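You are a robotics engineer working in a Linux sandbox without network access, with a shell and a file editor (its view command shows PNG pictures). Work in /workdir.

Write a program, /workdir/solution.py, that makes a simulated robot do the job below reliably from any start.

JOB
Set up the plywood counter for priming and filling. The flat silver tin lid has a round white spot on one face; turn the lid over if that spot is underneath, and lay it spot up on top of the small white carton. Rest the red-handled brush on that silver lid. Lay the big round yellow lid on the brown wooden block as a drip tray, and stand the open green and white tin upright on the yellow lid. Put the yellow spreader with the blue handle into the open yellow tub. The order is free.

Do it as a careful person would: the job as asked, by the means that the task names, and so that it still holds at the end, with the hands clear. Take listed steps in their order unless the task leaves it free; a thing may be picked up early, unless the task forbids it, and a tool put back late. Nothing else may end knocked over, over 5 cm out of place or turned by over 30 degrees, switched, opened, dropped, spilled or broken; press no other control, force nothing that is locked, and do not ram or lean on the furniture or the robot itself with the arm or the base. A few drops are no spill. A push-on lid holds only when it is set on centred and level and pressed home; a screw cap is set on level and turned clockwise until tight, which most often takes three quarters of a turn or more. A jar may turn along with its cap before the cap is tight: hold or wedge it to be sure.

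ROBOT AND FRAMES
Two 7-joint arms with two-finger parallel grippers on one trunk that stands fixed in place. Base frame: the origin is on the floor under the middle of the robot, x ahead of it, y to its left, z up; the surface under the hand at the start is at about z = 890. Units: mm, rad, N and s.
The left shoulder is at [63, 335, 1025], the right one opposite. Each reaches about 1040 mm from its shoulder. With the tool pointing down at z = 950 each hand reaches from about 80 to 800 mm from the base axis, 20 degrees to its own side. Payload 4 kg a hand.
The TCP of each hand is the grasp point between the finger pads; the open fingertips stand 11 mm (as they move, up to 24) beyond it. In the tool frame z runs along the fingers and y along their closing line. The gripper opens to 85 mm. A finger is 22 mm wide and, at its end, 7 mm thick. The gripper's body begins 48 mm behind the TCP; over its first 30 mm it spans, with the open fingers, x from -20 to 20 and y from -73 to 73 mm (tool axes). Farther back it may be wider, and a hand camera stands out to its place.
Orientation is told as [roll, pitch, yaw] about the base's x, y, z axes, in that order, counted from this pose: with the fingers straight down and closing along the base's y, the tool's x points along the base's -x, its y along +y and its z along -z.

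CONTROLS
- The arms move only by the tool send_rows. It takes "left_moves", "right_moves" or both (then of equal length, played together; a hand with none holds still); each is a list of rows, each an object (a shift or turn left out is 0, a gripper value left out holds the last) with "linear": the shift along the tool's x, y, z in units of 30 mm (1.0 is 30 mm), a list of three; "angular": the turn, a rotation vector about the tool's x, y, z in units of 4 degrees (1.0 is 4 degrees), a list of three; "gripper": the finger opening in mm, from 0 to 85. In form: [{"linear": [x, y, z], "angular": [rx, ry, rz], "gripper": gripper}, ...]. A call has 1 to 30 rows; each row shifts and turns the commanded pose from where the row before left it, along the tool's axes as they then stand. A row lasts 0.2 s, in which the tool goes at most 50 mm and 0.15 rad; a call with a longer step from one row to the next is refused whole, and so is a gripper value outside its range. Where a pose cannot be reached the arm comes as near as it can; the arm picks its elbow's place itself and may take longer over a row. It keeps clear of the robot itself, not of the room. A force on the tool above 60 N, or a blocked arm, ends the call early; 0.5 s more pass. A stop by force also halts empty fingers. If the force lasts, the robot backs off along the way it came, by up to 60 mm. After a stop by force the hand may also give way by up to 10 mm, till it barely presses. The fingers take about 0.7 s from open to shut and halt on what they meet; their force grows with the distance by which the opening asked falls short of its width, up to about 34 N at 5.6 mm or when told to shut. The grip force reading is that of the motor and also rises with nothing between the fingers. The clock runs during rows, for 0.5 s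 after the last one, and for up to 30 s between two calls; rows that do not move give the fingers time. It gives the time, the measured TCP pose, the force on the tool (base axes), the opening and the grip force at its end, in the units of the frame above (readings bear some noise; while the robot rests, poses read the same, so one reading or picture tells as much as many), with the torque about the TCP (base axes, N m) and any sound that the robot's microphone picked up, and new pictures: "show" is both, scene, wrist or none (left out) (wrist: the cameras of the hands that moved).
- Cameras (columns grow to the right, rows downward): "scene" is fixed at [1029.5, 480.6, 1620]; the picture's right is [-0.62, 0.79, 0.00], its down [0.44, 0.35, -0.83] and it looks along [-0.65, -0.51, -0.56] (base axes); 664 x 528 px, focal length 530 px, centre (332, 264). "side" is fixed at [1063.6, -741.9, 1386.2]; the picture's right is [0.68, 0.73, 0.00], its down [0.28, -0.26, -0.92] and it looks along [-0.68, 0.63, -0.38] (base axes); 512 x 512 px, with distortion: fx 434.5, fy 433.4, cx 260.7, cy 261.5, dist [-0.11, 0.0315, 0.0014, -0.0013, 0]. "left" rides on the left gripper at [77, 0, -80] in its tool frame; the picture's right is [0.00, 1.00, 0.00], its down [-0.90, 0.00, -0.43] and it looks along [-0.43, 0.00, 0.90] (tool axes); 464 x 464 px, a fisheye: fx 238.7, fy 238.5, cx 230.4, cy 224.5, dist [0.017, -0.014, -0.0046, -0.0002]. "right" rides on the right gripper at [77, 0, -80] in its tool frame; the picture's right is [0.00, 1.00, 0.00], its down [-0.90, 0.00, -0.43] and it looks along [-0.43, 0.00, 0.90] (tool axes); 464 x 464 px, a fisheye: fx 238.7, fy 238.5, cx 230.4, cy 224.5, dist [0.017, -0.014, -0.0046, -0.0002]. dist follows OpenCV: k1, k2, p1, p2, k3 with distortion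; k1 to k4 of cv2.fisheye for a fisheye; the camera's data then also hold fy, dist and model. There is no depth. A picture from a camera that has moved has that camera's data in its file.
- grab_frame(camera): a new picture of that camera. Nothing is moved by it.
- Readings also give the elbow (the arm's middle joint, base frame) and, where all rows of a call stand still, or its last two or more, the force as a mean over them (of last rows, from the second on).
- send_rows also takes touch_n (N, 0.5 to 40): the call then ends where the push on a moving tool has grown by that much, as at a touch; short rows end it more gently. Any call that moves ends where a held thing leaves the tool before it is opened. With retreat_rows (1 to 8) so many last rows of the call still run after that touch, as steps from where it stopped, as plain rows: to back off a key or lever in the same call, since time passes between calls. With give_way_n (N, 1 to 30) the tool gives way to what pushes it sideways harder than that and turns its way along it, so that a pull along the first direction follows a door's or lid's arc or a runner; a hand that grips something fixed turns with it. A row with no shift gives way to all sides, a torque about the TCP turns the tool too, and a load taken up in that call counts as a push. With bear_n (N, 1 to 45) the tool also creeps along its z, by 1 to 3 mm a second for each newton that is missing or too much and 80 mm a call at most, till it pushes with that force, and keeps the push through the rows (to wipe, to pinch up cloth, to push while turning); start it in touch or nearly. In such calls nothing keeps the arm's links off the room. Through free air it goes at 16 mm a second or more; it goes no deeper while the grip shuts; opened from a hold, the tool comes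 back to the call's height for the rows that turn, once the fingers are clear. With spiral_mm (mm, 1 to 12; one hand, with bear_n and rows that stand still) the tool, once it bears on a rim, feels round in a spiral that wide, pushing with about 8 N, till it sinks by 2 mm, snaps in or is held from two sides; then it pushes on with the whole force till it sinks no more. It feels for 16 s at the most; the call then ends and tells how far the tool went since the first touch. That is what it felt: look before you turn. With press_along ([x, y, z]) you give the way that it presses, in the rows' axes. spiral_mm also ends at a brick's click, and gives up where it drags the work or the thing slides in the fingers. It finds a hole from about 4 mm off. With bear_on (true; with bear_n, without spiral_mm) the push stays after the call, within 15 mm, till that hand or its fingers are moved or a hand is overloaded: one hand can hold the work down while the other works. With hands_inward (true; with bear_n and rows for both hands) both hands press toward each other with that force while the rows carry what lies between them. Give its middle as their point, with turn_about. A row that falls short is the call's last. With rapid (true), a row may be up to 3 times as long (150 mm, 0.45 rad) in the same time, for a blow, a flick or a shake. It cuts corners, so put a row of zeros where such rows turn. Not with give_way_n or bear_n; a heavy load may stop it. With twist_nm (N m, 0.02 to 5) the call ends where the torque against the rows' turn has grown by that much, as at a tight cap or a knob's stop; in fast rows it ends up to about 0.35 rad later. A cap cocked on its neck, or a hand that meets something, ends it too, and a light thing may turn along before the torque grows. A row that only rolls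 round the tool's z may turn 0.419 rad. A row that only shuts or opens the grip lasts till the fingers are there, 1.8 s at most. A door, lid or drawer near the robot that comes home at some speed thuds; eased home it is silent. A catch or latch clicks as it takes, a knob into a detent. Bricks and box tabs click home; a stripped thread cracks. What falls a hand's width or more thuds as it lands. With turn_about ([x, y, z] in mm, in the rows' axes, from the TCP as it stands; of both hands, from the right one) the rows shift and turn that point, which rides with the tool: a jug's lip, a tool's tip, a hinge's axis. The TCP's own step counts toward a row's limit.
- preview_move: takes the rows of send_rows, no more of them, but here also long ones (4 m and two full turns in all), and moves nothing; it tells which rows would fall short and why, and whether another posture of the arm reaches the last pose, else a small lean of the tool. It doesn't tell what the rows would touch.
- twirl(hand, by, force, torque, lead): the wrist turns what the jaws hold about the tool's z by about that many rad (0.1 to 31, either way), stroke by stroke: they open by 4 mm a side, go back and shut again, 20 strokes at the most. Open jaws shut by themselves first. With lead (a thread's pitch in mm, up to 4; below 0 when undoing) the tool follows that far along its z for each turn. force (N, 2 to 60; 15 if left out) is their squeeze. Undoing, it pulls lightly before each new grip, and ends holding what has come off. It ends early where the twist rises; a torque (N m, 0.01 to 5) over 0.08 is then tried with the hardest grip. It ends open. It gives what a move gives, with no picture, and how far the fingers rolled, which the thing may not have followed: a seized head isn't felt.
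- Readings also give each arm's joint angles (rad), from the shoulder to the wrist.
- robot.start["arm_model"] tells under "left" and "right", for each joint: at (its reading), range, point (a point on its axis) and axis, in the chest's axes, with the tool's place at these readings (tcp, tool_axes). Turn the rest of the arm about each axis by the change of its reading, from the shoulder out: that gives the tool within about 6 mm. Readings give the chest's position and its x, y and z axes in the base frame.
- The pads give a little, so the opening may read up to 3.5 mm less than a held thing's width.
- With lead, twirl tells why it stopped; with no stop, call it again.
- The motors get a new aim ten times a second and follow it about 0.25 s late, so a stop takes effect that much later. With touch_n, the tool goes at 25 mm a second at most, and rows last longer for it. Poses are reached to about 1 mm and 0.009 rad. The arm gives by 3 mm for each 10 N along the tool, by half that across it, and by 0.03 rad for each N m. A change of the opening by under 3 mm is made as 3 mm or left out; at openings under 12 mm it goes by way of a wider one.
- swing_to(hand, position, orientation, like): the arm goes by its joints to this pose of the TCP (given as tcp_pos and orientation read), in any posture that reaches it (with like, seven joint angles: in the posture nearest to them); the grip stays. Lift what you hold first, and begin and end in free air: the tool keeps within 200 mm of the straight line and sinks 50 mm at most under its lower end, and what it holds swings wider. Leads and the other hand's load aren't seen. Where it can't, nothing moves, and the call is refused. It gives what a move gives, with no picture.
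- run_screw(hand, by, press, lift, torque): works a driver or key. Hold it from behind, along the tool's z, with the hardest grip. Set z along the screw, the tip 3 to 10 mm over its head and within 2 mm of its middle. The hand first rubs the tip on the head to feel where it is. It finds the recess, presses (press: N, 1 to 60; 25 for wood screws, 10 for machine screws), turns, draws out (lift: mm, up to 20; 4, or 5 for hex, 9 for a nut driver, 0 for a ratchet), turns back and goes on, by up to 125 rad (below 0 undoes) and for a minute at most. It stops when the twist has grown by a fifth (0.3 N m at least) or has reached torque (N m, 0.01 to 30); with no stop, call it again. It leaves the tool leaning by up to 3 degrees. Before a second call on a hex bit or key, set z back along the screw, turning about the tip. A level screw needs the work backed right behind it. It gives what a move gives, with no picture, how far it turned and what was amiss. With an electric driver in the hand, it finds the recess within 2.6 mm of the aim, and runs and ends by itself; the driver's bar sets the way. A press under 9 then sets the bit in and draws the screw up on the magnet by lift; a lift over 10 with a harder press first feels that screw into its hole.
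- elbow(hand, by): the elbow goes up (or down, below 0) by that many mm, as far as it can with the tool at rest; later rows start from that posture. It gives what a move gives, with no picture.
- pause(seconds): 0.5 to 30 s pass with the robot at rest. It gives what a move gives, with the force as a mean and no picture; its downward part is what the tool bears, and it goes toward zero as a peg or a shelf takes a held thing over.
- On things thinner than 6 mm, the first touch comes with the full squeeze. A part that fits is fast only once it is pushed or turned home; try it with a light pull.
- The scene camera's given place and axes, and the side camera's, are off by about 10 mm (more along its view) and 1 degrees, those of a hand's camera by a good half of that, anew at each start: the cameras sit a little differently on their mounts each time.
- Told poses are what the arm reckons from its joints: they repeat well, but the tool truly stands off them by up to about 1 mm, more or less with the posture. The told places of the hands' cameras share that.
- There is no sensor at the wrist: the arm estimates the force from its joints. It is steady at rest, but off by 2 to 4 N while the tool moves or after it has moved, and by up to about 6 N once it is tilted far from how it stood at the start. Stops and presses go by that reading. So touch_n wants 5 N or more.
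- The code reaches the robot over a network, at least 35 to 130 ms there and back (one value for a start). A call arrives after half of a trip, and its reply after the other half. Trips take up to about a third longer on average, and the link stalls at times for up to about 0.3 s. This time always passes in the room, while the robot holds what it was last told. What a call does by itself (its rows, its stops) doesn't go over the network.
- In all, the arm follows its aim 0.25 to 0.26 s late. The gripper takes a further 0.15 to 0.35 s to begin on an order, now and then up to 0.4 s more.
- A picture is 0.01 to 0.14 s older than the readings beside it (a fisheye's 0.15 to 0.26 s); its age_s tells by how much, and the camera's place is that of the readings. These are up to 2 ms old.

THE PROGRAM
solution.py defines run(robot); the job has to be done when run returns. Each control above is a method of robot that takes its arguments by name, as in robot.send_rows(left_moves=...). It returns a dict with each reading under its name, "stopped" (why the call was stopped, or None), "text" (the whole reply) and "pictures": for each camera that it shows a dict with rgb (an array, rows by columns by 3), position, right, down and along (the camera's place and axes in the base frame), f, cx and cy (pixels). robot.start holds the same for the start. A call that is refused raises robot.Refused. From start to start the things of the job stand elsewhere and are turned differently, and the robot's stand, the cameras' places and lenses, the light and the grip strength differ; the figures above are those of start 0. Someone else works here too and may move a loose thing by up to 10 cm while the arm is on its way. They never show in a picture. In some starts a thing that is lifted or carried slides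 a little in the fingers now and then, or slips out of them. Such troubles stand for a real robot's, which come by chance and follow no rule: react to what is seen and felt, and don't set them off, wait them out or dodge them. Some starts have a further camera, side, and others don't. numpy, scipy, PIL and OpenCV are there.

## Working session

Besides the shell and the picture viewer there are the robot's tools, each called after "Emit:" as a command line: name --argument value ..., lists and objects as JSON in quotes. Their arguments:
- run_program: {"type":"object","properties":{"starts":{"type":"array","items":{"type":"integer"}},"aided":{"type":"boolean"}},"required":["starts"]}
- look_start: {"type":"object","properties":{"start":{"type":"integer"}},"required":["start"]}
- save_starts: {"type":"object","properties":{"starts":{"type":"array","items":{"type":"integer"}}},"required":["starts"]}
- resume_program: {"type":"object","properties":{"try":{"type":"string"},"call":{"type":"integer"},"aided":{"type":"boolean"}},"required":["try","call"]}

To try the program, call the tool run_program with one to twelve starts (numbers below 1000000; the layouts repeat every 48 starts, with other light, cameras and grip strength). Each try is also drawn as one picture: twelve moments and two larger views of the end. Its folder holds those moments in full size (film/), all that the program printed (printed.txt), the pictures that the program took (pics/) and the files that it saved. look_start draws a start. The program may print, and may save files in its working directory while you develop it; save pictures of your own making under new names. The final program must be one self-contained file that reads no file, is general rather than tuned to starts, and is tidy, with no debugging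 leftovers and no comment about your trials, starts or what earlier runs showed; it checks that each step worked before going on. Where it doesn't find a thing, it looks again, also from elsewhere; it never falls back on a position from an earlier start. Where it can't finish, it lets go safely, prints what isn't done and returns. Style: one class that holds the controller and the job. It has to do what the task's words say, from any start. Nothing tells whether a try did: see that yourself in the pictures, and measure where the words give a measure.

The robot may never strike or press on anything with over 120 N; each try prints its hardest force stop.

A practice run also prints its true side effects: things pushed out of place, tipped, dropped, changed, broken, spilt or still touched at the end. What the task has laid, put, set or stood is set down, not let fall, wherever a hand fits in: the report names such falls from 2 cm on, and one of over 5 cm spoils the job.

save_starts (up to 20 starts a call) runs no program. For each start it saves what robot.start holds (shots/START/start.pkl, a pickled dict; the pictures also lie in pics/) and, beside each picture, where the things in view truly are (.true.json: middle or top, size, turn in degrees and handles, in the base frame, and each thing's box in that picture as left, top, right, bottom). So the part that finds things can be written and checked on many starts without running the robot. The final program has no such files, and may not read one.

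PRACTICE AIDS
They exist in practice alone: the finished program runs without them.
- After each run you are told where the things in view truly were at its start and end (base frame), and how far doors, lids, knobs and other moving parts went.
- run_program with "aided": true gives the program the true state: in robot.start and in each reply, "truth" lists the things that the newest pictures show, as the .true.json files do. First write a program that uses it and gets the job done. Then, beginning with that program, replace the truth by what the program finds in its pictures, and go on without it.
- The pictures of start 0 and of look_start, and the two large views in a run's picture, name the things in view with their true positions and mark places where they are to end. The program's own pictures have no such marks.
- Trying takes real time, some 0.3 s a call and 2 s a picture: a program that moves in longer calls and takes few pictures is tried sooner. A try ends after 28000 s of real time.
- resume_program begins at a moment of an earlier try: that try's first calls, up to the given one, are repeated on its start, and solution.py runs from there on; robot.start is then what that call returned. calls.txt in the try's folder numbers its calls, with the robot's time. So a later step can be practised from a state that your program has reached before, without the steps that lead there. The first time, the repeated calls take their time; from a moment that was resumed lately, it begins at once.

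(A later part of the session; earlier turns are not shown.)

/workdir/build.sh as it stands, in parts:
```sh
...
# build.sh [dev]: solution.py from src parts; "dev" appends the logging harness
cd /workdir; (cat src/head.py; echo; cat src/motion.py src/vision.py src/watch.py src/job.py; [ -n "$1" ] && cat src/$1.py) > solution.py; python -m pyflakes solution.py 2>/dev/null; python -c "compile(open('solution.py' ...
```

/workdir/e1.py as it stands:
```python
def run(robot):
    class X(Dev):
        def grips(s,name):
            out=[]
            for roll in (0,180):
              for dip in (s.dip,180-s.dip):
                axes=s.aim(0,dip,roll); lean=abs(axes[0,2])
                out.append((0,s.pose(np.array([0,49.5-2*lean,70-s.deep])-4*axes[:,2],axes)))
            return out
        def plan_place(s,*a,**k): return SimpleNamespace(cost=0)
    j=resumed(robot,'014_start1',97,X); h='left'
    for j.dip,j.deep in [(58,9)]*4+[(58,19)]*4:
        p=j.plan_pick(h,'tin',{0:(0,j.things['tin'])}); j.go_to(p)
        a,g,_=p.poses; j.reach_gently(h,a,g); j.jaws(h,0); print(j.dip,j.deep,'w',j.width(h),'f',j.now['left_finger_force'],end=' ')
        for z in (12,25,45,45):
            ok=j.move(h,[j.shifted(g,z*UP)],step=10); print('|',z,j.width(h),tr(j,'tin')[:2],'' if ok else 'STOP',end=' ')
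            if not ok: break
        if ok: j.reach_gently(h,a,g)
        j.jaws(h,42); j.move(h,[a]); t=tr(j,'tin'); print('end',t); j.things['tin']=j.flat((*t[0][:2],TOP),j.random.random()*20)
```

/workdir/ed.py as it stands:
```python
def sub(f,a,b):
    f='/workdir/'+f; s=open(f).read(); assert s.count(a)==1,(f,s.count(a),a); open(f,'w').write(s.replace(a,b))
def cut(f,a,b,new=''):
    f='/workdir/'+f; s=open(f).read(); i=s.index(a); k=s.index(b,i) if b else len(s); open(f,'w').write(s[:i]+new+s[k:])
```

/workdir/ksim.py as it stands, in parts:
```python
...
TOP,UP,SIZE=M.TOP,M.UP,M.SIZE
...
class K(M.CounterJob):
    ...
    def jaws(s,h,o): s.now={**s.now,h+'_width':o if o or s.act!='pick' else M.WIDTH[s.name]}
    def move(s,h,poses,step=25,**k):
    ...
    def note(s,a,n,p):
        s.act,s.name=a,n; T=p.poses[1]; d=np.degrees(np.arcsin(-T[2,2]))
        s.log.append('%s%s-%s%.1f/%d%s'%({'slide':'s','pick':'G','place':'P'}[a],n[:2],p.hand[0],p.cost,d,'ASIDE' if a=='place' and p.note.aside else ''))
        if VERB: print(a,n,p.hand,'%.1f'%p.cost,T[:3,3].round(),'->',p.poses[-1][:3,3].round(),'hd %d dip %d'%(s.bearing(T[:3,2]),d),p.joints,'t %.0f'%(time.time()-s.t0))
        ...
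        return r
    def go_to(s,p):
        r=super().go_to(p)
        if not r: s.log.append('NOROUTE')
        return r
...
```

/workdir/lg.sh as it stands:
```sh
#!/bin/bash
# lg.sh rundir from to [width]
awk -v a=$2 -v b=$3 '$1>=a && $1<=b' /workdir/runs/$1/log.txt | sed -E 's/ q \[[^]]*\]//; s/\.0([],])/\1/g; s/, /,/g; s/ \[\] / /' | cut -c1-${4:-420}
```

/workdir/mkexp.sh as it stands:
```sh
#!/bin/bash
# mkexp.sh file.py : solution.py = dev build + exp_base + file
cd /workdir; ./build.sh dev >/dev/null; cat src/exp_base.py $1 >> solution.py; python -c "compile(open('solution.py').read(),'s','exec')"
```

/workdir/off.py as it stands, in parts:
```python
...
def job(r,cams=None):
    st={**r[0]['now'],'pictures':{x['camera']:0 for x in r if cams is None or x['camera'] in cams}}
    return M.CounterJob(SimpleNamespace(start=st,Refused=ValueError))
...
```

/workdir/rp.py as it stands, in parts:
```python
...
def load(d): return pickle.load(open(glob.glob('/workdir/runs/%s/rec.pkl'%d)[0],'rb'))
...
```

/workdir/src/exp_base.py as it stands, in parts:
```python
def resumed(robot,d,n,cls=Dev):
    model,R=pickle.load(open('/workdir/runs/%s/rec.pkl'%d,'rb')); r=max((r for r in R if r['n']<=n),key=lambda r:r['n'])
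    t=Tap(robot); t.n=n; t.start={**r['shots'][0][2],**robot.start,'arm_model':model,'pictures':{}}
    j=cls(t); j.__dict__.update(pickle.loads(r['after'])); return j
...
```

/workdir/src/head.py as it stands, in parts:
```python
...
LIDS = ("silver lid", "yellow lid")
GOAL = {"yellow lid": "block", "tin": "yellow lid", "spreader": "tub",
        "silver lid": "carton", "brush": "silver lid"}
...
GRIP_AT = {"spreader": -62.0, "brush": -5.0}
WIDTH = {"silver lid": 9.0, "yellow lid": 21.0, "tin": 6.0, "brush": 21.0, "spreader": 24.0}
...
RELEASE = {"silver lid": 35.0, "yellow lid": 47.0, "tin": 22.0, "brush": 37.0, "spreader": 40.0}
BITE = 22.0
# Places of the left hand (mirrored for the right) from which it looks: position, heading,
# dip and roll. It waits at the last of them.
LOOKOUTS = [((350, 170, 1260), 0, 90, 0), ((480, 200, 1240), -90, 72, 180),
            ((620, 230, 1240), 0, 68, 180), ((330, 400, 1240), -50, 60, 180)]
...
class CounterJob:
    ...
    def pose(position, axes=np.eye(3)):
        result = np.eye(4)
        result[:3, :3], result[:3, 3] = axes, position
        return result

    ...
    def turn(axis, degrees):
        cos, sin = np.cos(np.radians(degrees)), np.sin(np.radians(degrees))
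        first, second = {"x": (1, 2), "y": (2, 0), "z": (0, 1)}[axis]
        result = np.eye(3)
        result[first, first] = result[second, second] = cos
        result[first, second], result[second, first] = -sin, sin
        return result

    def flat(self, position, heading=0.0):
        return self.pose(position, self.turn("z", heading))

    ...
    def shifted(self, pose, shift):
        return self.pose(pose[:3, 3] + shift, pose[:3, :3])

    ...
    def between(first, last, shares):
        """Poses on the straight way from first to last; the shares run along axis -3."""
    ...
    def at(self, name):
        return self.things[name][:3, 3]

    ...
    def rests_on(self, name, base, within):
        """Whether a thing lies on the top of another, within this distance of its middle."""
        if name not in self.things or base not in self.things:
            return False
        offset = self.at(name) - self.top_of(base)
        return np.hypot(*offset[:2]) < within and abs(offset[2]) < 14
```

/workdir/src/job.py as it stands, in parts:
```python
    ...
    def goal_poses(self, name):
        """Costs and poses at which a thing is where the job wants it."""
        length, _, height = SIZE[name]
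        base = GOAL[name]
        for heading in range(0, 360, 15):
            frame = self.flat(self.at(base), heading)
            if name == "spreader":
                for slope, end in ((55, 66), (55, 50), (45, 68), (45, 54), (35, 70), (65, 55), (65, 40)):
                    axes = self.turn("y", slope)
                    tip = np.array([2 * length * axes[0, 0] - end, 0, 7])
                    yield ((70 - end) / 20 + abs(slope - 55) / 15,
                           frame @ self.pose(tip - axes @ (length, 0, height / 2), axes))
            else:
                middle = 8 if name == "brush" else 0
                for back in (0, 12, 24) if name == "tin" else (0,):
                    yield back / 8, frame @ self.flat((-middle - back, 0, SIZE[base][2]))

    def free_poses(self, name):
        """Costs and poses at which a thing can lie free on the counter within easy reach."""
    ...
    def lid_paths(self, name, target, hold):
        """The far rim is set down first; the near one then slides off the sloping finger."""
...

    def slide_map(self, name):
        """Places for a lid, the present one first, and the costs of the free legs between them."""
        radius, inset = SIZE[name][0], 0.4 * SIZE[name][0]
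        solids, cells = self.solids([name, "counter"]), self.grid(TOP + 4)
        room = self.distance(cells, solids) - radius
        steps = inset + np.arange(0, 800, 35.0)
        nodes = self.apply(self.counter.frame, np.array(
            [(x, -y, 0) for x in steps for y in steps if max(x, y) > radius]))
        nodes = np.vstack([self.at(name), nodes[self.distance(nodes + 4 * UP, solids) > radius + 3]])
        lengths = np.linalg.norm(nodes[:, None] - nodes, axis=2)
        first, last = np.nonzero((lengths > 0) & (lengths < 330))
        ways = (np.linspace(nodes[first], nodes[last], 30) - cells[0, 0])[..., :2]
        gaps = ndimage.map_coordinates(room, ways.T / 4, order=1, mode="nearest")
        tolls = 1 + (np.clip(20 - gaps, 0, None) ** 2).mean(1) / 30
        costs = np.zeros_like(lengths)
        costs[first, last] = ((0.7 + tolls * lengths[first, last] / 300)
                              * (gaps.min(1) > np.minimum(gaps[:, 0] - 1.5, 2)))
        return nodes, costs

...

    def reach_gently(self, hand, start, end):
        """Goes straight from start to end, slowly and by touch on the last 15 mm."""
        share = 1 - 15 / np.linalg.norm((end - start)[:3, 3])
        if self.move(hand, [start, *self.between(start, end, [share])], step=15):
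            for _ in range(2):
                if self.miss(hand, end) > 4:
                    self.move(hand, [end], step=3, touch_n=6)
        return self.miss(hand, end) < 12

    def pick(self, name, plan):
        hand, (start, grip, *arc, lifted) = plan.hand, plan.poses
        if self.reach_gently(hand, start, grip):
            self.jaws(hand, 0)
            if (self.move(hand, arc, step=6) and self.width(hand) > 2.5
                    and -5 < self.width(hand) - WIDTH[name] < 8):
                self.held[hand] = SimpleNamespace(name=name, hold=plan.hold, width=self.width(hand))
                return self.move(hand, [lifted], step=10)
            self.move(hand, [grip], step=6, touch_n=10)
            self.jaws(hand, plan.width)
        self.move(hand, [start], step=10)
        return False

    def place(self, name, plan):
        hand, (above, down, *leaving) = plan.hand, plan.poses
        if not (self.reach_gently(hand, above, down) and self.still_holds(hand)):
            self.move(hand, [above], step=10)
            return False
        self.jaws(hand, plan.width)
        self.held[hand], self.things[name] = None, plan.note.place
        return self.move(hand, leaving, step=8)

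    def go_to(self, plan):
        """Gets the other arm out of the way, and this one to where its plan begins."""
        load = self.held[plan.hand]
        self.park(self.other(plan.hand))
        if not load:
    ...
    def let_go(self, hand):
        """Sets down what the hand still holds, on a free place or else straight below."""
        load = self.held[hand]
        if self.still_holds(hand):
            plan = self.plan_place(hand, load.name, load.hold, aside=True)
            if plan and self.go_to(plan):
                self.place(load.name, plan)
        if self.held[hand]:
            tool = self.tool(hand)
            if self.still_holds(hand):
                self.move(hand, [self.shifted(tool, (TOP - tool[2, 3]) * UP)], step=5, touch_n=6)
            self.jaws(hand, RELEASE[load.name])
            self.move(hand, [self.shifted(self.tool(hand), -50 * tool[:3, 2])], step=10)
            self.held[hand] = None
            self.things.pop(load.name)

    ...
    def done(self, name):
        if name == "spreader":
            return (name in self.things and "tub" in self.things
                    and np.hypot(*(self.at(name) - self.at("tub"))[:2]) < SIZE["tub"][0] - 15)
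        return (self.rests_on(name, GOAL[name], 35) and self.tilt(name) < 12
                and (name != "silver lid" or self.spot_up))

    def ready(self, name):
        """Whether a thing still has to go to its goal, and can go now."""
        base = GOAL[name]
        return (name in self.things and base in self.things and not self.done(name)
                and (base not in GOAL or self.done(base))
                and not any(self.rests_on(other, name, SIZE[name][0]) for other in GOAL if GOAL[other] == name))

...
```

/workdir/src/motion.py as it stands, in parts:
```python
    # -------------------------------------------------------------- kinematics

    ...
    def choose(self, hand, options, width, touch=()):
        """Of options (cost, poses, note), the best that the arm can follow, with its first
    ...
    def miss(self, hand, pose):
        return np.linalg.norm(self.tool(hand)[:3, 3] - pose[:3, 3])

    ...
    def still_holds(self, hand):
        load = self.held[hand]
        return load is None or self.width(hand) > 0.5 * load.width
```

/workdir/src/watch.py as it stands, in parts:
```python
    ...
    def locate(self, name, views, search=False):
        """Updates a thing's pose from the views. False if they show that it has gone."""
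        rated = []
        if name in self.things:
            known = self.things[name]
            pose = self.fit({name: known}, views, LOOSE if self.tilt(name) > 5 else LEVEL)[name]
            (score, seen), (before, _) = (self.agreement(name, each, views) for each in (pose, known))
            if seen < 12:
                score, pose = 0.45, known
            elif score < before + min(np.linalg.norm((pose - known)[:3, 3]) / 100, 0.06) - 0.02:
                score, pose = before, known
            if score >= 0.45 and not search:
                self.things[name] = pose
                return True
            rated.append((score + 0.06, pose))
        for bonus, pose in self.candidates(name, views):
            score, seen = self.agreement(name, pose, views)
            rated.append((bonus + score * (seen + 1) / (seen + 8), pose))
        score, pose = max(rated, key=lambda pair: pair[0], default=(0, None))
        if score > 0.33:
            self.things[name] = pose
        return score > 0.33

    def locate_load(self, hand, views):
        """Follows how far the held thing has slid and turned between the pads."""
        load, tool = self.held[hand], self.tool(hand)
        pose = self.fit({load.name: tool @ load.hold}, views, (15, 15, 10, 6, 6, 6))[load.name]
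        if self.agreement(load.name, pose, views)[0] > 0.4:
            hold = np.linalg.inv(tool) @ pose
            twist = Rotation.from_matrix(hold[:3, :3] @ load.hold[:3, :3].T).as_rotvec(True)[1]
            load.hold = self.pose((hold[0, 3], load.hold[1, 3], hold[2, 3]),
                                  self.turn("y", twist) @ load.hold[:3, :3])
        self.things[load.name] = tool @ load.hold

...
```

View /workdir/v/a.png

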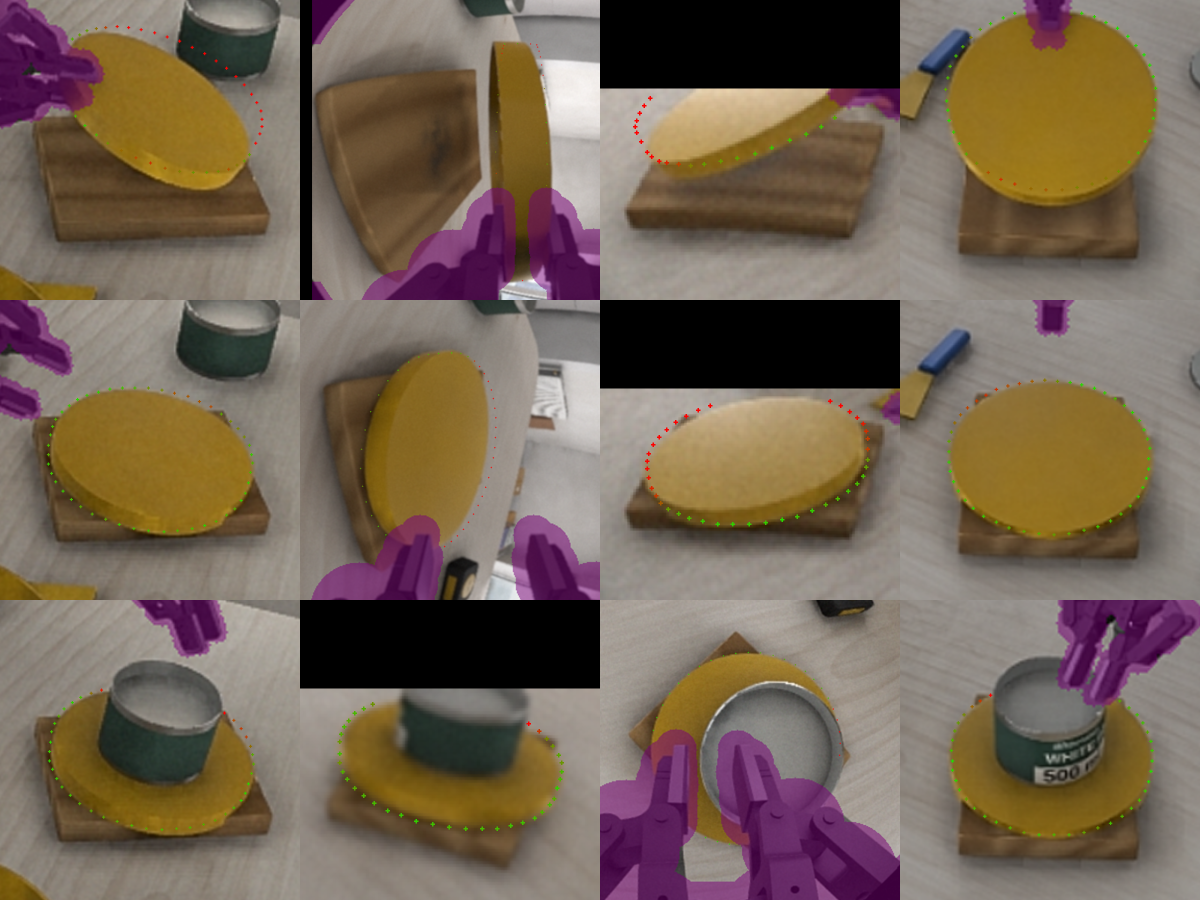

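```bash
cd /workdir
python - <<'E'
from ed import *
cut('src/job.py','            if name == "spreader":\n                for slope','            else:\n                middle = 8','''            if name == "spreader":
                for slope, ahead in ((35, 63), (42, 58), (48, 56), (55, 42), (55, 28)):
                    axes = self.turn("y", slope)
                    yield ((slope - 35) / 7,
                           frame @ self.pose((ahead, 0, 7) - axes @ (length, 0, height / 2), axes))
''')
cut('src/job.py','    def plan_place','    def slide_map','''    def tub_paths(self, target, hold):
        """The blade goes in first. A steeper way in takes less reach."""
        blade = self.flat((SIZE["spreader"][0], 0, 0))
        inward = (self.at("tub") - (target @ blade)[:3, 3]) * (0.6, 0.6, 0)
        down = target @ np.linalg.inv(hold)
        for steeper in (0, 18, 36):
            entry = self.shifted(target @ blade @ self.pose((0, 0, 0), self.turn("y", steeper)),
                                 inward + 200 * UP) @ np.linalg.inv(hold @ blade)
            yield steeper / 30, [entry, down, *self.between(down, entry, (0.33, 0.67, 1))]

    def plan_place(self, hand, name, hold, aside=False):
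        """The best way to set a thing down at its goal or, failing that, on the counter."""
        options, base = [], "counter" if aside else GOAL[name]
        for cost, target in self.free_poses(name) if aside else self.goal_poses(name):
            down = target @ np.linalg.inv(hold)
            above = self.shifted(down, 55 * UP)
            paths = (self.lid_paths(name, target, hold) if name in LIDS else
                     self.tub_paths(target, hold) if base == "tub" else [(0, [above, down, above])])
            options += [(cost + extra + 10 * aside, path, SimpleNamespace(place=target, aside=aside))
                        for extra, path in paths]
        plan = self.choose(hand, options, RELEASE[name], [name] if base == "tub" else [name, base])
        return plan if plan or aside else self.plan_place(hand, name, hold, True)

''')
cut('src/job.py','    def reach_gently','    def go_to','''    def reach_gently(self, hand, start, end):
        """Goes straight from start to end until something is touched. Returns what is left."""
        if self.move(hand, [start], step=10):
            for _ in range(2):
                if self.miss(hand, end) > 4:
                    self.move(hand, [end], step=3, touch_n=6)
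        return self.miss(hand, end)

    def pick(self, name, plan):
        hand, (start, grip, *arc, lifted) = plan.hand, plan.poses
        if self.reach_gently(hand, start, grip) < 12:
            self.jaws(hand, 0)
            if self.move(hand, arc, step=6) and -5 < self.width(hand) - WIDTH[name] < 8:
                width = self.width(hand)
                self.move(hand, [lifted], step=10)
                if self.width(hand) > max(width - 2, EMPTY) and self.miss(hand, lifted) < 10:
                    self.held[hand] = SimpleNamespace(name=name, hold=plan.hold)
                    return True
            if self.width(hand) > EMPTY:
                self.move(hand, [grip], step=3, touch_n=6)
            self.jaws(hand, plan.width)
        self.move(hand, [start], step=10)
        return False

    def place(self, name, plan):
        hand, (above, down, *leaving) = plan.hand, plan.poses
        early = 12 if name in LIDS else 35
        if self.reach_gently(hand, above, down) > early or not self.still_holds(hand):
            self.move(hand, [above], step=10)
            return False
        self.jaws(hand, plan.width)
        self.held[hand], self.things[name] = None, plan.note.place
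        return self.move(hand, leaving, step=8)

''')
sub('src/motion.py','''        load = self.held[hand]
        return load is None or self.width(hand) > 0.5 * load.width
''','''        return self.held[hand] is None or self.width(hand) > EMPTY
''')
sub('src/head.py','BITE = 22.0\n','BITE = 22.0\n# Jaws that shut to less than this hold nothing.\nEMPTY = 1.5\n')
sub('src/watch.py','''            load.hold = self.pose((hold[0, 3], load.hold[1, 3], hold[2, 3]),
''','''            twist *= load.name in GRIP_AT and abs(twist) > 8
            load.hold = self.pose((hold[0, 3], load.hold[1, 3], hold[2, 3]),
''')
sub('src/watch.py','''            if score >= 0.45 and not search:
''','''            if (score >= 0.45 and not search) or (score > 0.15 and self.covered(name)):
''')
sub('src/head.py','''    # -------------------------------------------------------------- kinematics''' if 0 else '''        return np.hypot(*offset[:2]) < within and abs(offset[2]) < 14
''','''        return np.hypot(*offset[:2]) < within and abs(offset[2]) < 14

    def covered(self, name):
        """Whether the thing that belongs on this one has been put there."""
        return any(self.rests_on(other, name, SIZE[name][0]) for other in GOAL if GOAL[other] == name)
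''')
sub('src/job.py','''                and (base not in GOAL or self.done(base))
                and not any(self.rests_on(other, name, SIZE[name][0]) for other in GOAL if GOAL[other] == name))''','''                and (base not in GOAL or self.done(base)) and not self.covered(name))''')
E
./build.sh dev; sed -i 's/if o or s.act!=.pick. else M.WIDTH\[s.name\]/if o or s.act!="pick" else M.WIDTH[s.name]/' ksim.py; (timeout 550 python ksim.py 72 82 & timeout 550 python ksim.py 85 77; wait) | cut -c1-600
```

```text
1501 solution.py
37 | sye-r0.4/90 Gye-r1.9/19 Pye-r1.5/14 Gti-l4.4/45 Pti-l1.5/45 Gsp-r4.9/90 Psp-r6.1/55 ssi-l1.4/90 Gsi-r1.7/19 Psi-r0.8/13 Gbr-l2.3/45 Pbr-l1.3/45 | n112 l19 24s
24 | sye-r0.4/90 Gye-r1.9/19 Pye-r2.3/14 Gti-l4.9/35 Pti-l1.7/35 Gsp-r10.2/70 Psp-r10.9/70ASIDE Gsp-r0.3/90 Psp-r2.7/55 ssi-l1.7/74 Gsi-l1.9/19 Psi-l0.9/13 Gbr-r0.8/58 Pbr-r1.8/58 | n128 l22 33s
29 | sye-r0.4/90 Gye-r1.9/19 Pye-r1.6/14 Gti-l2.1/58 Pti-l0.9/58 Gsp-l10.9/58 Psp-l11.8/58ASIDE Gsp-r0.7/90 Psp-r2.2/55 ssi-l1.3/90 Gsi-l1.9/19 Psi-l1.0/13 Gbr-r0.4/79 Pbr-r2.2/79 | n136 l22 26s
34 | sye-r0.4/90 Gye-r2.7/19 Pye-r3.3/14 Gti-l4.9/35 Pti-l2.9/35 Gsp-r11.6/58 Psp-r10.9/58ASIDE Gsp-r0.3/90 Psp-r2.7/55 ssi-r1.6/62 ssi-r1.2/74 Gsi-r1.3/19 Psi-r0.9/13 Gbr-r1.2/45 Pbr-r1.6/45 | n149 l24 46s
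```

```bash
cd /workdir && (nohup sh -c 'sleep 60; top -b -n 3 -d 20 | grep -A12 "^top" > v/top.txt; export OMP_NUM_THREADS=1 OPENBLAS_NUM_THREADS=1; nice python ksim.py h0 > v/h0.txt 2>&1; nice python ksim.py h1 > v/h1.txt 2>&1' >/dev/null 2>&1 &)
```

```text
(no output)
```

Emit:
run_program --starts '[15,24,9,4]' --aided true

```text
start 15: the program ran to its end; ended at 773 s after 477 calls; force stops 0; side effects: none; picture: runs/016_start15/film.png
truly, at the start (base frame, mm): primer tin lid middle [634.0, 189.0, 894.0], turned -142.0 degrees; downlight box middle [717.0, 84.0, 945.0], turned -142.0 degrees; filler tub lid middle [510.0, -50.0, 906.0], turned -90.0 degrees; oak worktop offcut middle [984.0, 121.0, 903.0], turned -5.0 degrees; primer tin middle [841.0, 344.0, 925.0], turned 52.0 degrees; plastic spreader middle [930.0, -84.0, 898.0], turned -100.0 degrees; yellow filler tub middle [731.0, -366.0, 979.0], turned 97.0 degrees; paint brush middle [494.0, -330.0, 896.0], turned -117.0 degrees
truly, at the end (base frame, mm): primer tin lid middle [722.0, 89.0, 1004.0], turned -173.0 degrees; downlight box middle [718.0, 85.0, 945.0], turned -142.0 degrees; filler tub lid middle [977.0, 122.0, 934.0], turned -150.0 degrees; oak worktop offcut middle [984.0, 121.0, 903.0], turned -5.0 degrees; primer tin middle [976.0, 124.0, 973.0], turned 3.0 degrees; yellow filler tub middle [731.0, -366.0, 979.0], turned 97.0 degrees; paint brush middle [733.0, 90.0, 1015.0], turned -150.0 degrees
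truly, parts that move: peninsula top drawer slides from 0 (shut) to 410 (open) mm: 0 at the start, 0 to 0 on the way, 0 at the end; peninsula middle drawer slides from 0 (shut) to 410 (open) mm: 0 at the start, 0 to 0 on the way, 0 at the end
| sye-r90@35 Gye-l20@58 Pye-l7@75 Gti-l35@96!FAIL | ssp-r40@143 Gsp-r90@165 STOP 172 stopped (right hand): the held thing left the tool; the commanded pose is now the measured one
LOST@172 | ssi-l90@211 Gsi-r20@234 Psi-r13@256 STOP 282 stopped in row 5 (right hand): the held thing left the tool; the commanded pose is now the measured 
Gbr-r58@278!FAIL | Gti-l35@322 Pti-l35@340 [350 look silver lid err 19 ] ssp-r62@362 Gsp-r90@381 Psp-r55@399 Gbr-r58@423 Pbr-r58@438 | cpu 132

start 24: the program ran to its end; ended at 825 s after 511 calls; force stops 0; side effects: none; picture: runs/016_start24/film.png
truly, at the start (base frame, mm): primer tin lid middle [583.0, 219.0, 894.0], turned 40.0 degrees; downlight box middle [497.0, 321.0, 945.0], turned 40.0 degrees; filler tub lid middle [510.0, -50.0, 906.0], turned -90.0 degrees; oak worktop offcut middle [974.0, 106.0, 903.0], turned -147.0 degrees; primer tin middle [752.0, 203.0, 925.0], turned 62.0 degrees; plastic spreader middle [720.0, -130.0, 898.0], turned -132.0 degrees; yellow filler tub middle [852.0, -381.0, 979.0], turned 156.0 degrees; paint brush middle [504.0, -317.0, 896.0], turned 103.0 degrees
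truly, at the end (base frame, mm): primer tin lid middle [498.0, 318.0, 1004.0], turned -177.0 degrees; downlight box middle [497.0, 321.0, 945.0], turned 40.0 degrees; filler tub lid middle [974.0, 107.0, 932.0], turned -28.0 degrees; oak worktop offcut middle [974.0, 106.0, 903.0], turned -147.0 degrees; primer tin middle [973.0, 106.0, 972.0], turned 9.0 degrees; yellow filler tub middle [852.0, -381.0, 979.0], turned 156.0 degrees; paint brush middle [494.0, 310.0, 1015.0], turned 75.0 degrees
truly, parts that move: peninsula top drawer slides from 0 (shut) to 410 (open) mm: 0 at the start, 0 to 0 on the way, 0 at the end; peninsula middle drawer slides from 0 (shut) to 410 (open) mm: 0 at the start, 0 to 0 on the way, 0 at the end
| sye-r90@35 Gye-r20@60 [80 look yellow lid err 13 ] Pye-r14@80 Gti-l35@101 [120 look tin err 8 ] Pti-l35@120 [141 look spreader moved 50 ] Gsp-r70@147 Psp-r70@157ASIDE Gsp-r90@173 Psp-r55@187 ssi-l75@209 Gsi-l20@234 Psi-l13@252 Gbr-r58@272 STOP 277 stopped (right hand): the held thing left the tool; the commanded pose is now the measured one
LOST@277 | Gbr-r58@317 STOP 328 stopped (right hand): the held thing left the tool; the commanded pose is now the measured one
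LOST@328 | STOP 379 stopped in row 5 (left hand): the held thing left the tool; the commanded pose is now the measured o
Gbr-l80@375!FAIL | STOP 422 stopped in row 5 (left hand): the held thing left the tool; the commanded pose is now the measured o
Gbr-l80@418!FAIL | Gbr-l80@461 Pbr-l80@473 | cpu 138

start 9: the program ran to its end; ended at 490 s after 343 calls; force stops 0; side effects: none; picture: runs/016_start9/film.png
truly, at the start (base frame, mm): primer tin lid middle [553.0, 262.0, 916.0], turned 115.0 degrees; downlight box middle [461.0, 221.0, 945.0], turned 114.0 degrees; filler tub lid middle [410.0, -100.0, 906.0], turned -90.0 degrees; oak worktop offcut middle [730.0, 130.0, 903.0], turned -28.0 degrees; primer tin middle [639.0, 319.0, 925.0], turned -8.0 degrees; plastic spreader middle [797.0, -292.0, 898.0], turned 152.0 degrees; yellow filler tub middle [581.0, -334.0, 979.0], turned -105.0 degrees; paint brush middle [378.0, -309.0, 896.0], turned 58.0 degrees
truly, at the end (base frame, mm): primer tin lid middle [457.0, 222.0, 1004.0], turned 96.0 degrees; downlight box middle [459.0, 223.0, 945.0], turned 113.0 degrees; filler tub lid middle [727.0, 130.0, 934.0], turned -6.0 degrees; oak worktop offcut middle [730.0, 130.0, 903.0], turned -28.0 degrees; primer tin middle [729.0, 130.0, 973.0], turned 7.0 degrees; yellow filler tub middle [581.0, -334.0, 979.0], turned -105.0 degrees; paint brush middle [462.0, 226.0, 1015.0], turned -150.0 degrees
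truly, parts that move: peninsula top drawer slides from 0 (shut) to 410 (open) mm: 0 at the start, 0 to 0 on the way, 0 at the end; peninsula middle drawer slides from 0 (shut) to 410 (open) mm: 0 at the start, 0 to 0 on the way, 0 at the end
| sye-r90@35 Gye-r20@59 Pye-r14@79 Gti-l80@100 Pti-l80@120 Gsp-r58@149 Psp-r58@166ASIDE Gsp-r90@188 Psp-r55@203 ssi-l90@229 Gsi-l20@251 Psi-l13@268 Gbr-r70@287 Pbr-r70@305 | cpu 73

start 4: the program ran to its end; ended at 514 s after 337 calls; force stops 0; side effects: none; picture: runs/016_start4/film.png
truly, at the start (base frame, mm): primer tin lid middle [368.0, 94.0, 905.0], turned -35.0 degrees; downlight box middle [444.0, 204.0, 945.0], turned -34.0 degrees; filler tub lid middle [360.0, -51.0, 907.0], turned -90.0 degrees; oak worktop offcut middle [730.0, 60.0, 903.0], turned -2.0 degrees; primer tin middle [827.0, 287.0, 925.0], turned 31.0 degrees; plastic spreader middle [688.0, -133.0, 898.0], turned 27.0 degrees; yellow filler tub middle [568.0, -346.0, 979.0], turned -119.0 degrees; paint brush middle [324.0, -385.0, 896.0], turned 42.0 degrees
truly, at the end (base frame, mm): primer tin lid middle [443.0, 204.0, 1004.0], turned -158.0 degrees; downlight box middle [444.0, 204.0, 945.0], turned -34.0 degrees; filler tub lid middle [730.0, 59.0, 932.0], turned -64.0 degrees; oak worktop offcut middle [730.0, 60.0, 903.0], turned -2.0 degrees; primer tin middle [736.0, 52.0, 971.0], turned 3.0 degrees; yellow filler tub middle [568.0, -346.0, 979.0], turned -119.0 degrees; paint brush middle [449.0, 208.0, 1015.0], turned -164.0 degrees
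truly, parts that move: peninsula top drawer slides from 0 (shut) to 410 (open) mm: 0 at the start, 0 to 0 on the way, 0 at the end
| ssi-r90@35 [45 look silver lid moved 40 ] [56 look silver lid err 10 ] sye-l90@56 Gye-r0@85 Pye-r14@99 [119 look tin moved 91 ] Gti-l70@127 Pti-l70@142 Gsp-r90@166 Psp-r55@184 ssi-r90@205 ssi-l75@226 Gsi-l20@245 Psi-l13@262 Gbr-r70@281 Pbr-r70@298 | cpu 81
```

```bash
cd /workdir; cat v/top.txt | head -14; cat v/h0.txt v/h1.txt | cut -c1-330; ./lg.sh 016_start15 97 103 150; ./lg.sh 016_start15 166 173 150;  for a in "273 277" "318 328" "376 379" "419 422" "462 474"; do ./lg.sh 016_start24 $a 130; done
```

```text
top - 05:51:15 up  5:12,  0 users,  load average: 0.31, 0.32, 0.24
Tasks: 94 total, 1 running, 93 sleep, 0 d-sleep, 0 stopped, 0 zombie
%Cpu(s):  7.0 us,  2.3 sy,  0.0 ni, 86.0 id,  0.0 wa,  0.0 hi,  0.0 si,  4.7 st 
MiB Mem :   3984.7 total,   3262.4 free,    565.0 used,    384.6 buff/cache     
MiB Swap:      0.0 total,      0.0 free,      0.0 used.   3419.7 avail Mem 

  PID USER      PR  NI    VIRT    RES    SHR S  %CPU  %MEM     TIME+ COMMAND
 4484 agent     20   0  418072 103388  54228 S   9.9   2.5   0:00.55 python3.13
    1 root      10 -10   70724  17304   9976 S   5.0   0.4   0:53.13 process_a+
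    2 root      20   0       0      0      0 S   0.0   0.0   0:00.00 kthreadd
    3 root      20   0       0      0      0 S   0.0   0.0   0:00.00 pool_work+
    4 root       0 -20       0      0      0 I   0.0   0.0   0:00.00 kworker/R+
    5 root       0 -20       0      0      0 I   0.0   0.0   0:00.00 kworker/R+
--
 0 | sye-l0.6/90 Gye-r2.9/0 Pye-r1.6/14 Gti-l0.4/89 Pti-l1.0/90 Gsp-r2.5/90 Psp-r2.7/55 ssi-r2.1/90 ssi-r2.3/62 Gsi-l1.2/19 Psi-l1.4/13 Gbr-r0.8/58 Pbr-r2.3/58 | n150 l21 65s
 2 | sye-r0.4/90 Gye-r2.4/19 Pye-r1.9/14 Gti-l1.0/70 Pti-l0.1/70 Gsp-r9.8/58 Psp-r10.7/58ASIDE Gsp-r0.4/90 Psp-r2.2/55 ssi-l1.3/90 Gsi-l1.7/19 Psi-l2.1/13 Gbr-r0.6/70 Pbr-r2.5/70 | n134 l22 27s
 4 | ssi-r1.3/90 sye-l0.5/90 Gye-r3.5/0 Pye-r2.9/7 Gti-l1.4/69 Pti-l0.1/70 Gsp-r1.1/90 Psp-r2.4/55 ssi-l2.5/74 Gsi-l1.5/19 Psi-l1.5/13 Gbr-r0.8/70 Pbr-r1.8/70 | n137 l21 35s
 8 | sye-r0.4/90 Gye-r3.3/19 Pye-r1.6/14 Gti-l2.1/57 Pti-l1.1/58 Gsp-r1.2/90 Psp-r2.5/55 ssi-l5.6/49 ssi-l4.5/40 Gsi-l1.9/0 Psi-l1.0/13 Gbr-r1.6/45 Pbr-r1.6/45 | n140 l21 36s
Not done: the spreader is not in its place at the tub.
11 | sye-r0.4/90 Gye-l2.5/19 Pye-l1.5/14 Gti-l0.9/69 NOROUTE Pti-l10.5/70ASIDE | Gsp-r15.1/35 Psp-r13.5/35ASIDE Gsp-l12.1/79 Psp-l13.3/79ASIDE Gsp-l11.0/79 Psp-l13.0/79ASIDE Gsp-l11.0/79 Psp-l13.0/79ASIDE | ssi-r1.8/74 Gsi-r2.8/19 Psi-r0.9/13 Gbr-l0.9/58 Pbr-l1.5/58 Gti-r0.5/79 Pti-r2.7/79 Gsp-l10.5/90 Psp-l11.7/90ASIDE Gsp-l9.7
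13 | sye-r0.4/90 Gye-l2.5/19 Pye-l2.6/14 Gti-l3.4/44 Pti-l0.4/45 Gsp-r11.9/79 Psp-r10.8/79ASIDE Gsp-r0.9/90 Psp-r2.3/55 ssi-r2.8/62 ssi-r1.4/62 ssi-r1.4/74 Gsi-l2.8/32 Psi-l1.0/13 Gbr-r0.5/70 Pbr-r1.7/70 | n180 l26 48s
15 | sye-r0.4/90 Gye-l3.0/19 Pye-l3.0/7 Gti-l4.6/35 Pti-l2.1/35 ssp-r2.9/40 Gsp-r1.6/90 Psp-r2.3/55 ssi-l1.4/90 Gsi-r1.7/19 Psi-r0.8/13 Gbr-r0.7/58 Pbr-r2.3/58 | n133 l21 41s
19 | sye-l0.5/90 Gye-r3.5/19 Pye-r1.8/14 Gti-r3.6/45 Pti-r0.1/45 Gsp-r1.0/79 Psp-r2.0/64 ssi-l1.3/90 Gsi-l3.6/32 Psi-l1.3/13 Gbr-r1.3/58 Pbr-r1.6/58 | n123 l19 26s
24 | sye-r0.4/90 Gye-r1.9/19 Pye-r2.3/14 Gti-l4.9/35 Pti-l1.7/35 Gsp-r10.2/70 Psp-r10.9/70ASIDE Gsp-r0.3/90 Psp-r2.7/55 ssi-l1.7/74 Gsi-l1.9/19 Psi-l0.9/13 Gbr-r0.8/58 Pbr-r1.8/58 | n128 l22 35s
29 | sye-r0.4/90 Gye-r1.9/19 Pye-r1.6/14 Gti-l2.1/58 Pti-l0.9/58 Gsp-l10.9/58 Psp-l11.8/58ASIDE Gsp-r0.7/90 Psp-r2.2/55 ssi-l1.3/90 Gsi-l1.9/19 Psi-l1.0/13 Gbr-r0.4/79 Pbr-r2.2/79 | n136 l22 25s
31 | sye-r0.4/90 Gye-r2.7/19 Pye-r1.8/14 Gti-l3.6/45 Pti-l1.0/45 Gsp-r13.4/45 Psp-r12.2/45ASIDE Gsp-r0.3/90 Psp-r2.2/55 ssi-l1.3/90 Gsi-l2.1/32 Psi-l0.9/13 Gbr-r0.7/70 Pbr-r2.5/70 | n131 l22 35s
33 | sye-r0.4/90 Gye-r1.8/19 Pye-r1.6/14 Gti-l2.1/57 Pti-l0.2/58 Gsp-r10.4/58 Psp-r11.3/58ASIDE Gsp-r0.4/90 Psp-r2.2/55 ssi-l1.3/90 Gsi-l1.4/19 Psi-l0.9/13 Gbr-r0.6/79 Pbr-r2.7/79 | n125 l22 26s
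36 | sye-r0.4/90 Gye-r2.4/19 Pye-r1.5/14 Gti-l2.7/58 Pti-l0.2/58 Gsp-r11.2/45 Psp-r10.9/45ASIDE Gsp-r0.2/90 Psp-r2.2/55 ssi-l1.5/74 Gsi-l1.6/19 Psi-l0.9/13 Gbr-l0.9/58 Pbr-l1.3/58 | n133 l22 28s
39 | sye-r0.4/90 Gye-r2.4/19 Pye-r2.2/14 Gti-r3.3/44 Pti-r0.8/45 Gsp-r0.3/79 Psp-r2.1/64 ssi-l2.0/90 ssi-l0.9/90 Gsi-l1.7/19 Psi-l1.0/13 Gbr-r2.0/45 Pbr-r1.8/45 | n126 l21 29s
44 | sye-r0.4/90 Gye-r2.4/19 Pye-r2.1/14 Gti-l3.6/44 Pti-l1.5/45 Gsp-r10.4/58 Psp-r10.9/58ASIDE Gsp-r0.4/90 Psp-r2.2/55 ssi-l1.3/90 Gsi-l1.5/19 Psi-l1.0/13 Gbr-r0.8/58 Pbr-r1.9/58 | n140 l22 36s
46 | sye-r0.4/90 Gye-r2.4/19 Pye-r1.5/14 Gti-l3.7/45 Pti-l0.3/45 Gsp-r2.4/79 Psp-r2.2/64 ssi-l1.3/90 Gsi-l1.5/19 Psi-l1.8/13 Gbr-r0.5/79 Pbr-r1.8/79 | n111 l19 16s
 1 | sye-r0.4/90 Gye-r3.3/19 Pye-r2.2/14 Gti-l2.1/58 Pti-l0.5/58 Gsp-r1.0/79 Psp-r2.2/64 ssi-l1.3/90 ssi-l0.9/90 Gsi-l1.5/19 Psi-l0.8/13 Gbr-r0.9/70 Pbr-r1.5/70 | n128 l21 29s
 3 | sye-r0.4/90 Gye-r3.3/19 Pye-r1.6/14 Gti-l1.0/69 Pti-l0.1/70 Gsp-r3.0/90 Psp-r2.2/55 ssi-l1.3/90 Gsi-l1.7/19 Psi-l1.1/13 Gbr-r0.7/70 Pbr-r2.2/70 | n113 l19 23s
 7 | sye-r0.4/90 Gye-r1.9/19 Pye-r1.7/14 Gti-l2.1/57 Pti-l0.3/58 Gsp-r0.9/79 Psp-r2.1/64 ssi-l1.3/90 Gsi-r2.2/19 Psi-r0.7/13 Gbr-l1.0/58 Pbr-l1.5/58 | n119 l19 18s
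 9 | sye-r0.4/90 Gye-r3.3/19 Pye-r2.4/14 Gti-l0.6/79 Pti-l1.7/79 Gsp-r9.7/58 Psp-r10.7/58ASIDE Gsp-r0.9/90 Psp-r2.3/55 ssi-l1.6/74 Gsi-l1.6/19 Psi-l0.8/13 Gbr-r0.4/70 Pbr-r2.1/70 | n139 l22 29s
12 | sye-r0.4/90 Gye-r2.8/19 Pye-r1.5/14 Gti-l3.7/44 Pti-l0.3/45 Gsp-r4.3/70 Psp-r2.6/75 ssi-l1.3/90 Gsi-l1.6/19 Psi-l1.8/13 Gbr-r0.4/70 Pbr-r2.3/70 | n109 l19 22s
14 | sye-r0.4/90 Gye-r3.3/19 Pye-r2.5/21 Gti-l2.1/57 Pti-l1.0/58 Gsp-r0.5/90 Psp-r2.3/55 ssi-l1.3/90 Gsi-l1.5/19 Psi-l1.6/13 Gbr-r0.6/70 Pbr-r1.8/70 | n117 l19 30s
17 | sye-r0.4/90 sye-l0.6/90 Gye-l0.6/0 Pye-l1.4/14 Gti-l0.5/79 Pti-l1.2/79 Gsp-r0.7/90 Psp-r2.4/55 ssi-l2.6/62 Gsi-l1.3/19 Psi-l2.2/13 Gbr-r0.7/58 Pbr-r1.7/58 | n125 l21 22s
22 | sye-r0.4/90 Gye-l2.5/19 Pye-l1.8/14 Gti-l2.2/57 Pti-l0.2/58 Gsp-r10.1/58 Psp-r10.7/58ASIDE Gsp-r0.2/90 Psp-r2.4/55 Gsi-l1.4/19 Psi-l0.7/13 Gbr-l0.4/79 Pbr-l1.4/79 | n131 l20 25s
27 | ssi-r5.4/62 sye-r0.3/90 Gye-l4.1/19 Pye-l3.9/14 Gti-l3.4/44 Pti-l0.8/45 Gsp-r4.4/79 Psp-r2.2/64 ssi-r2.1/74 ssi-l1.3/90 Gsi-l2.8/32 Psi-l0.8/13 Gbr-r0.5/70 Pbr-r2.1/70 | n145 l23 36s
30 | sye-r0.4/90 Gye-r3.3/19 Pye-r1.6/14 Gti-r2.0/58 Pti-r0.1/58 Gsp-r0.2/90 Psp-r2.4/55 ssi-l1.5/90 Gsi-l1.7/19 Psi-l0.7/13 Gbr-r0.7/58 Pbr-r1.7/58 | n122 l19 23s
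32 | sye-r0.4/90 Gye-r2.4/19 Pye-r2.2/14 Gti-l2.1/58 Pti-l0.2/58 Gsp-r9.6/70 Psp-r10.6/70ASIDE Gsp-r0.2/90 Psp-r2.1/55 ssi-l1.4/90 Gsi-l1.4/19 Psi-l0.7/13 Gbr-r1.2/58 Pbr-r2.5/58 | n129 l22 29s
34 | sye-r0.4/90 Gye-r2.7/19 Pye-r3.3/14 Gti-l4.9/35 Pti-l2.9/35 Gsp-r11.6/58 Psp-r10.9/58ASIDE Gsp-r0.3/90 Psp-r2.7/55 ssi-r1.6/62 ssi-r1.2/74 Gsi-r1.3/19 Psi-r0.9/13 Gbr-r1.2/45 Pbr-r1.6/45 | n149 l24 43s
37 | sye-r0.4/90 Gye-r1.9/19 Pye-r1.5/14 Gti-l4.4/45 Pti-l1.5/45 Gsp-r4.9/90 Psp-r6.1/55 ssi-l1.4/90 Gsi-r1.7/19 Psi-r0.8/13 Gbr-l2.3/45 Pbr-l1.3/45 | n112 l19 23s
43 | sye-r0.6/90 Gye-l3.0/0 Pye-l2.2/14 Gti-l0.9/69 Pti-l0.4/70 Gsp-r3.5/90 Psp-r2.6/55 ssi-l1.5/74 Gsi-l1.5/19 Psi-l1.7/13 Gbr-l0.8/58 Pbr-l1.4/58 | n120 l19 40s
45 | sye-r0.4/90 Gye-r3.4/19 Pye-r1.8/14 Gti-l0.5/89 Pti-l1.6/90 Gsp-r3.3/90 Psp-r2.4/55 ssi-l1.5/90 Gsi-l1.6/19 Psi-l0.7/13 Gbr-r1.2/58 Pbr-r1.6/58 | n137 l19 24s
47 | sye-r0.4/90 Gye-r5.3/19 Pye-r3.3/21 Gti-l2.1/57 Pti-l1.0/58 Gsp-r0.8/79 Psp-r2.1/64 ssi-l1.2/90 Gsi-l1.6/19 Psi-l0.7/13 Gbr-r0.7/79 Pbr-r2.3/79 | n104 l19 33s
97 174 l send_ [826.8,389.8,999] F [-1.8,1.9,3.2] w 41.5   
98 178 l send_ ['touch_n'] [825.4,389.9,952.6] F [-1.8,1,3.9] w 41.5   
99 180 l send_ [826.4,388.5,954.1] F [-0.3,0.9,6.5] w 10.4   
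100 181 l send_ [825.1,390.5,996] F [-1.7,0.9,-2.3] w 7.2   
101 185 l send_ ['touch_n'] [826,389.8,960.6] F [-2.7,2.4,2.6] w 7.2  stopped in row 15 (left hand): the force on the tool changed by as much as was a
102 186 l send_ [826.7,389.2,960.7] F [-2.1,1.6,3.7] w 42.0   
103 188 l send_ [826,390,998.4] F [-1.1,1.1,2.6] w 42.0   
166 297 r send_ [639.5,-43.6,960.5] F [-0.1,-3.2,-0.4] w 60.3   
167 301 r send_ ['touch_n'] [639.6,-43.6,913.2] F [-0.5,-1.4,0.2] w 60.3   
168 303 r send_ [639.1,-43.6,914.8] F [0.2,-1.8,1.2] w 24.4   
169 304 r send_ [640.5,-43.8,958.2] F [0.4,-2.4,-1.1] w 24.1   
170 306 r swing [647.8,-45.4,969.8] F [0.3,-1.1,-0.7] w 24.1 dq 0.01  
171 307 r swing [675.2,-61.4,1010.8] F [-0.6,-3.3,-0.2] w 24.1 dq 0.04  
172 309 r swing [742.2,-134.7,1166.9] F [0.3,-4.4,-0.3] w 0.0 dq 0.04 stopped (right hand): the held thing left the tool; the commanded pose is now th
173 310 r send_ [742.1,-134.5,1166.9] F [0.2,-4.2,-0.2] w 40.0   
273 431 r send_ [507.6,-324.5,961.9] F [-1.5,-1.1,0.9] w 57.4   
274 435 r send_ ['touch_n'] [506.9,-323.5,918.1] F [-0.7,0.3,0.8] w 57.4   
275 437 r send_ [507,-323.4,918.2] F [-0.4,0.2,0.8] w 21.8   
276 438 r send_ [507.4,-324.3,962.4] F [-1.2,-1.8,0.4] w 21.8   
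277 440 r swing [512.5,-338.1,1034.1] F [-1.7,0.4,1.2] w 0.0 dq 0.44 stopped (right hand): the held thing left the tool; the comma
318 511 r send_ [521.1,-336.6,963.4] F [-1.3,0.2,0.7] w 57.4   
319 515 r send_ ['touch_n'] [520.3,-335.7,916.2] F [-1.7,-1.4,1.6] w 57.4   
320 516 r send_ [520.4,-335.8,916.5] F [-1.2,-1.4,1.8] w 21.8   
321 518 r send_ [520.7,-337.2,961.5] F [-1.9,1,-0.4] w 21.8   
322 520 r swing [581,-314,1035.9] F [-2.3,-0.3,-0.9] w 21.8 dq 0.02  
323 521 r swing [525.7,-344.2,1174.8] F [0.5,-0.2,-1] w 21.8 dq 0.02  
324 524 r swing [498.5,-286.6,1200.3] F [0.2,-0.2,-2.5] w 21.8 dq 0.04  
325 525 r swing [590.1,-247.7,1213.2] F [0.8,-1.3,-1.1] w 21.8 dq 0.01  
326 526 r swing [639.6,-202.7,1210.2] F [1.6,0.4,-1.9] w 21.8 dq 0.04  
327 528 r swing [666.4,-52.3,1215.8] F [0.5,-0.4,-2.6] w 21.8 dq 0.05  
328 530 r swing [634.4,171.6,1197.5] F [1.3,3,-1] w 0.0 dq 0.10 stopped (right hand): the held thing left the tool; the commanded 
376 609 l send_ [677.4,164.8,961.6] F [1,1.3,-1.5] w 57.4   
377 613 l send_ ['touch_n'] [679.3,163.8,914.9] F [1.4,1.2,-0.2] w 57.4   
378 614 l send_ [678.9,163.8,916] F [1.5,0.5,0] w 21.8   
379 616 l send_ [678,165,961] F [1.4,-0.1,-1.7] w 0.0  stopped in row 5 (left hand): the held thing left the tool; the commanded p
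419 684 l send_ [675.8,166.8,961] F [1.3,1.3,-0.1] w 57.4   
420 687 l send_ ['touch_n'] [675.4,166.9,917.3] F [1.6,0.4,1.4] w 57.4   
421 689 l send_ [675.3,166.8,917.2] F [1.6,0.5,1.7] w 21.8   
422 691 l send_ [675.8,166.5,962.1] F [2.6,1.6,-0.7] w 0.0  stopped in row 5 (left hand): the held thing left the tool; the comman
462 758 l send_ [680.8,164.6,961.1] F [1.7,1.4,-1.7] w 57.4   
463 762 l send_ ['touch_n'] [679.5,163.3,916.3] F [1.5,1.5,-0.5] w 57.4   
464 763 l send_ [679.1,162.9,916.4] F [1.7,0.8,-0.2] w 21.8   
465 765 l send_ [680.6,164.5,961.6] F [1,1.2,-0.9] w 21.8   
466 767 l swing [529.2,284.3,1079.5] F [2.1,1.4,-1.3] w 21.8 dq 0.01  
467 768 l swing [512.2,298.1,1085.7] F [1.4,-1.1,-1] w 21.8 dq 0.01  
468 769 l swing [494.2,311.4,1091.2] F [1.7,0.9,-0.9] w 21.8 dq 0.01  
473 look tub(851,-383,890)0.65/92 e2 blo(975,105,890)0.66/57 e2 yel(974,106,916)0.59/67 e2 tin(976,104,937)0.66/82 e4 car(496,319,
473 ACT P brush left 1.3384521612416431 79.99999999999993
474 773 l send_ [495.1,309.4,1089.1] F [0.9,0.5,-1.3] w 21.8   
```

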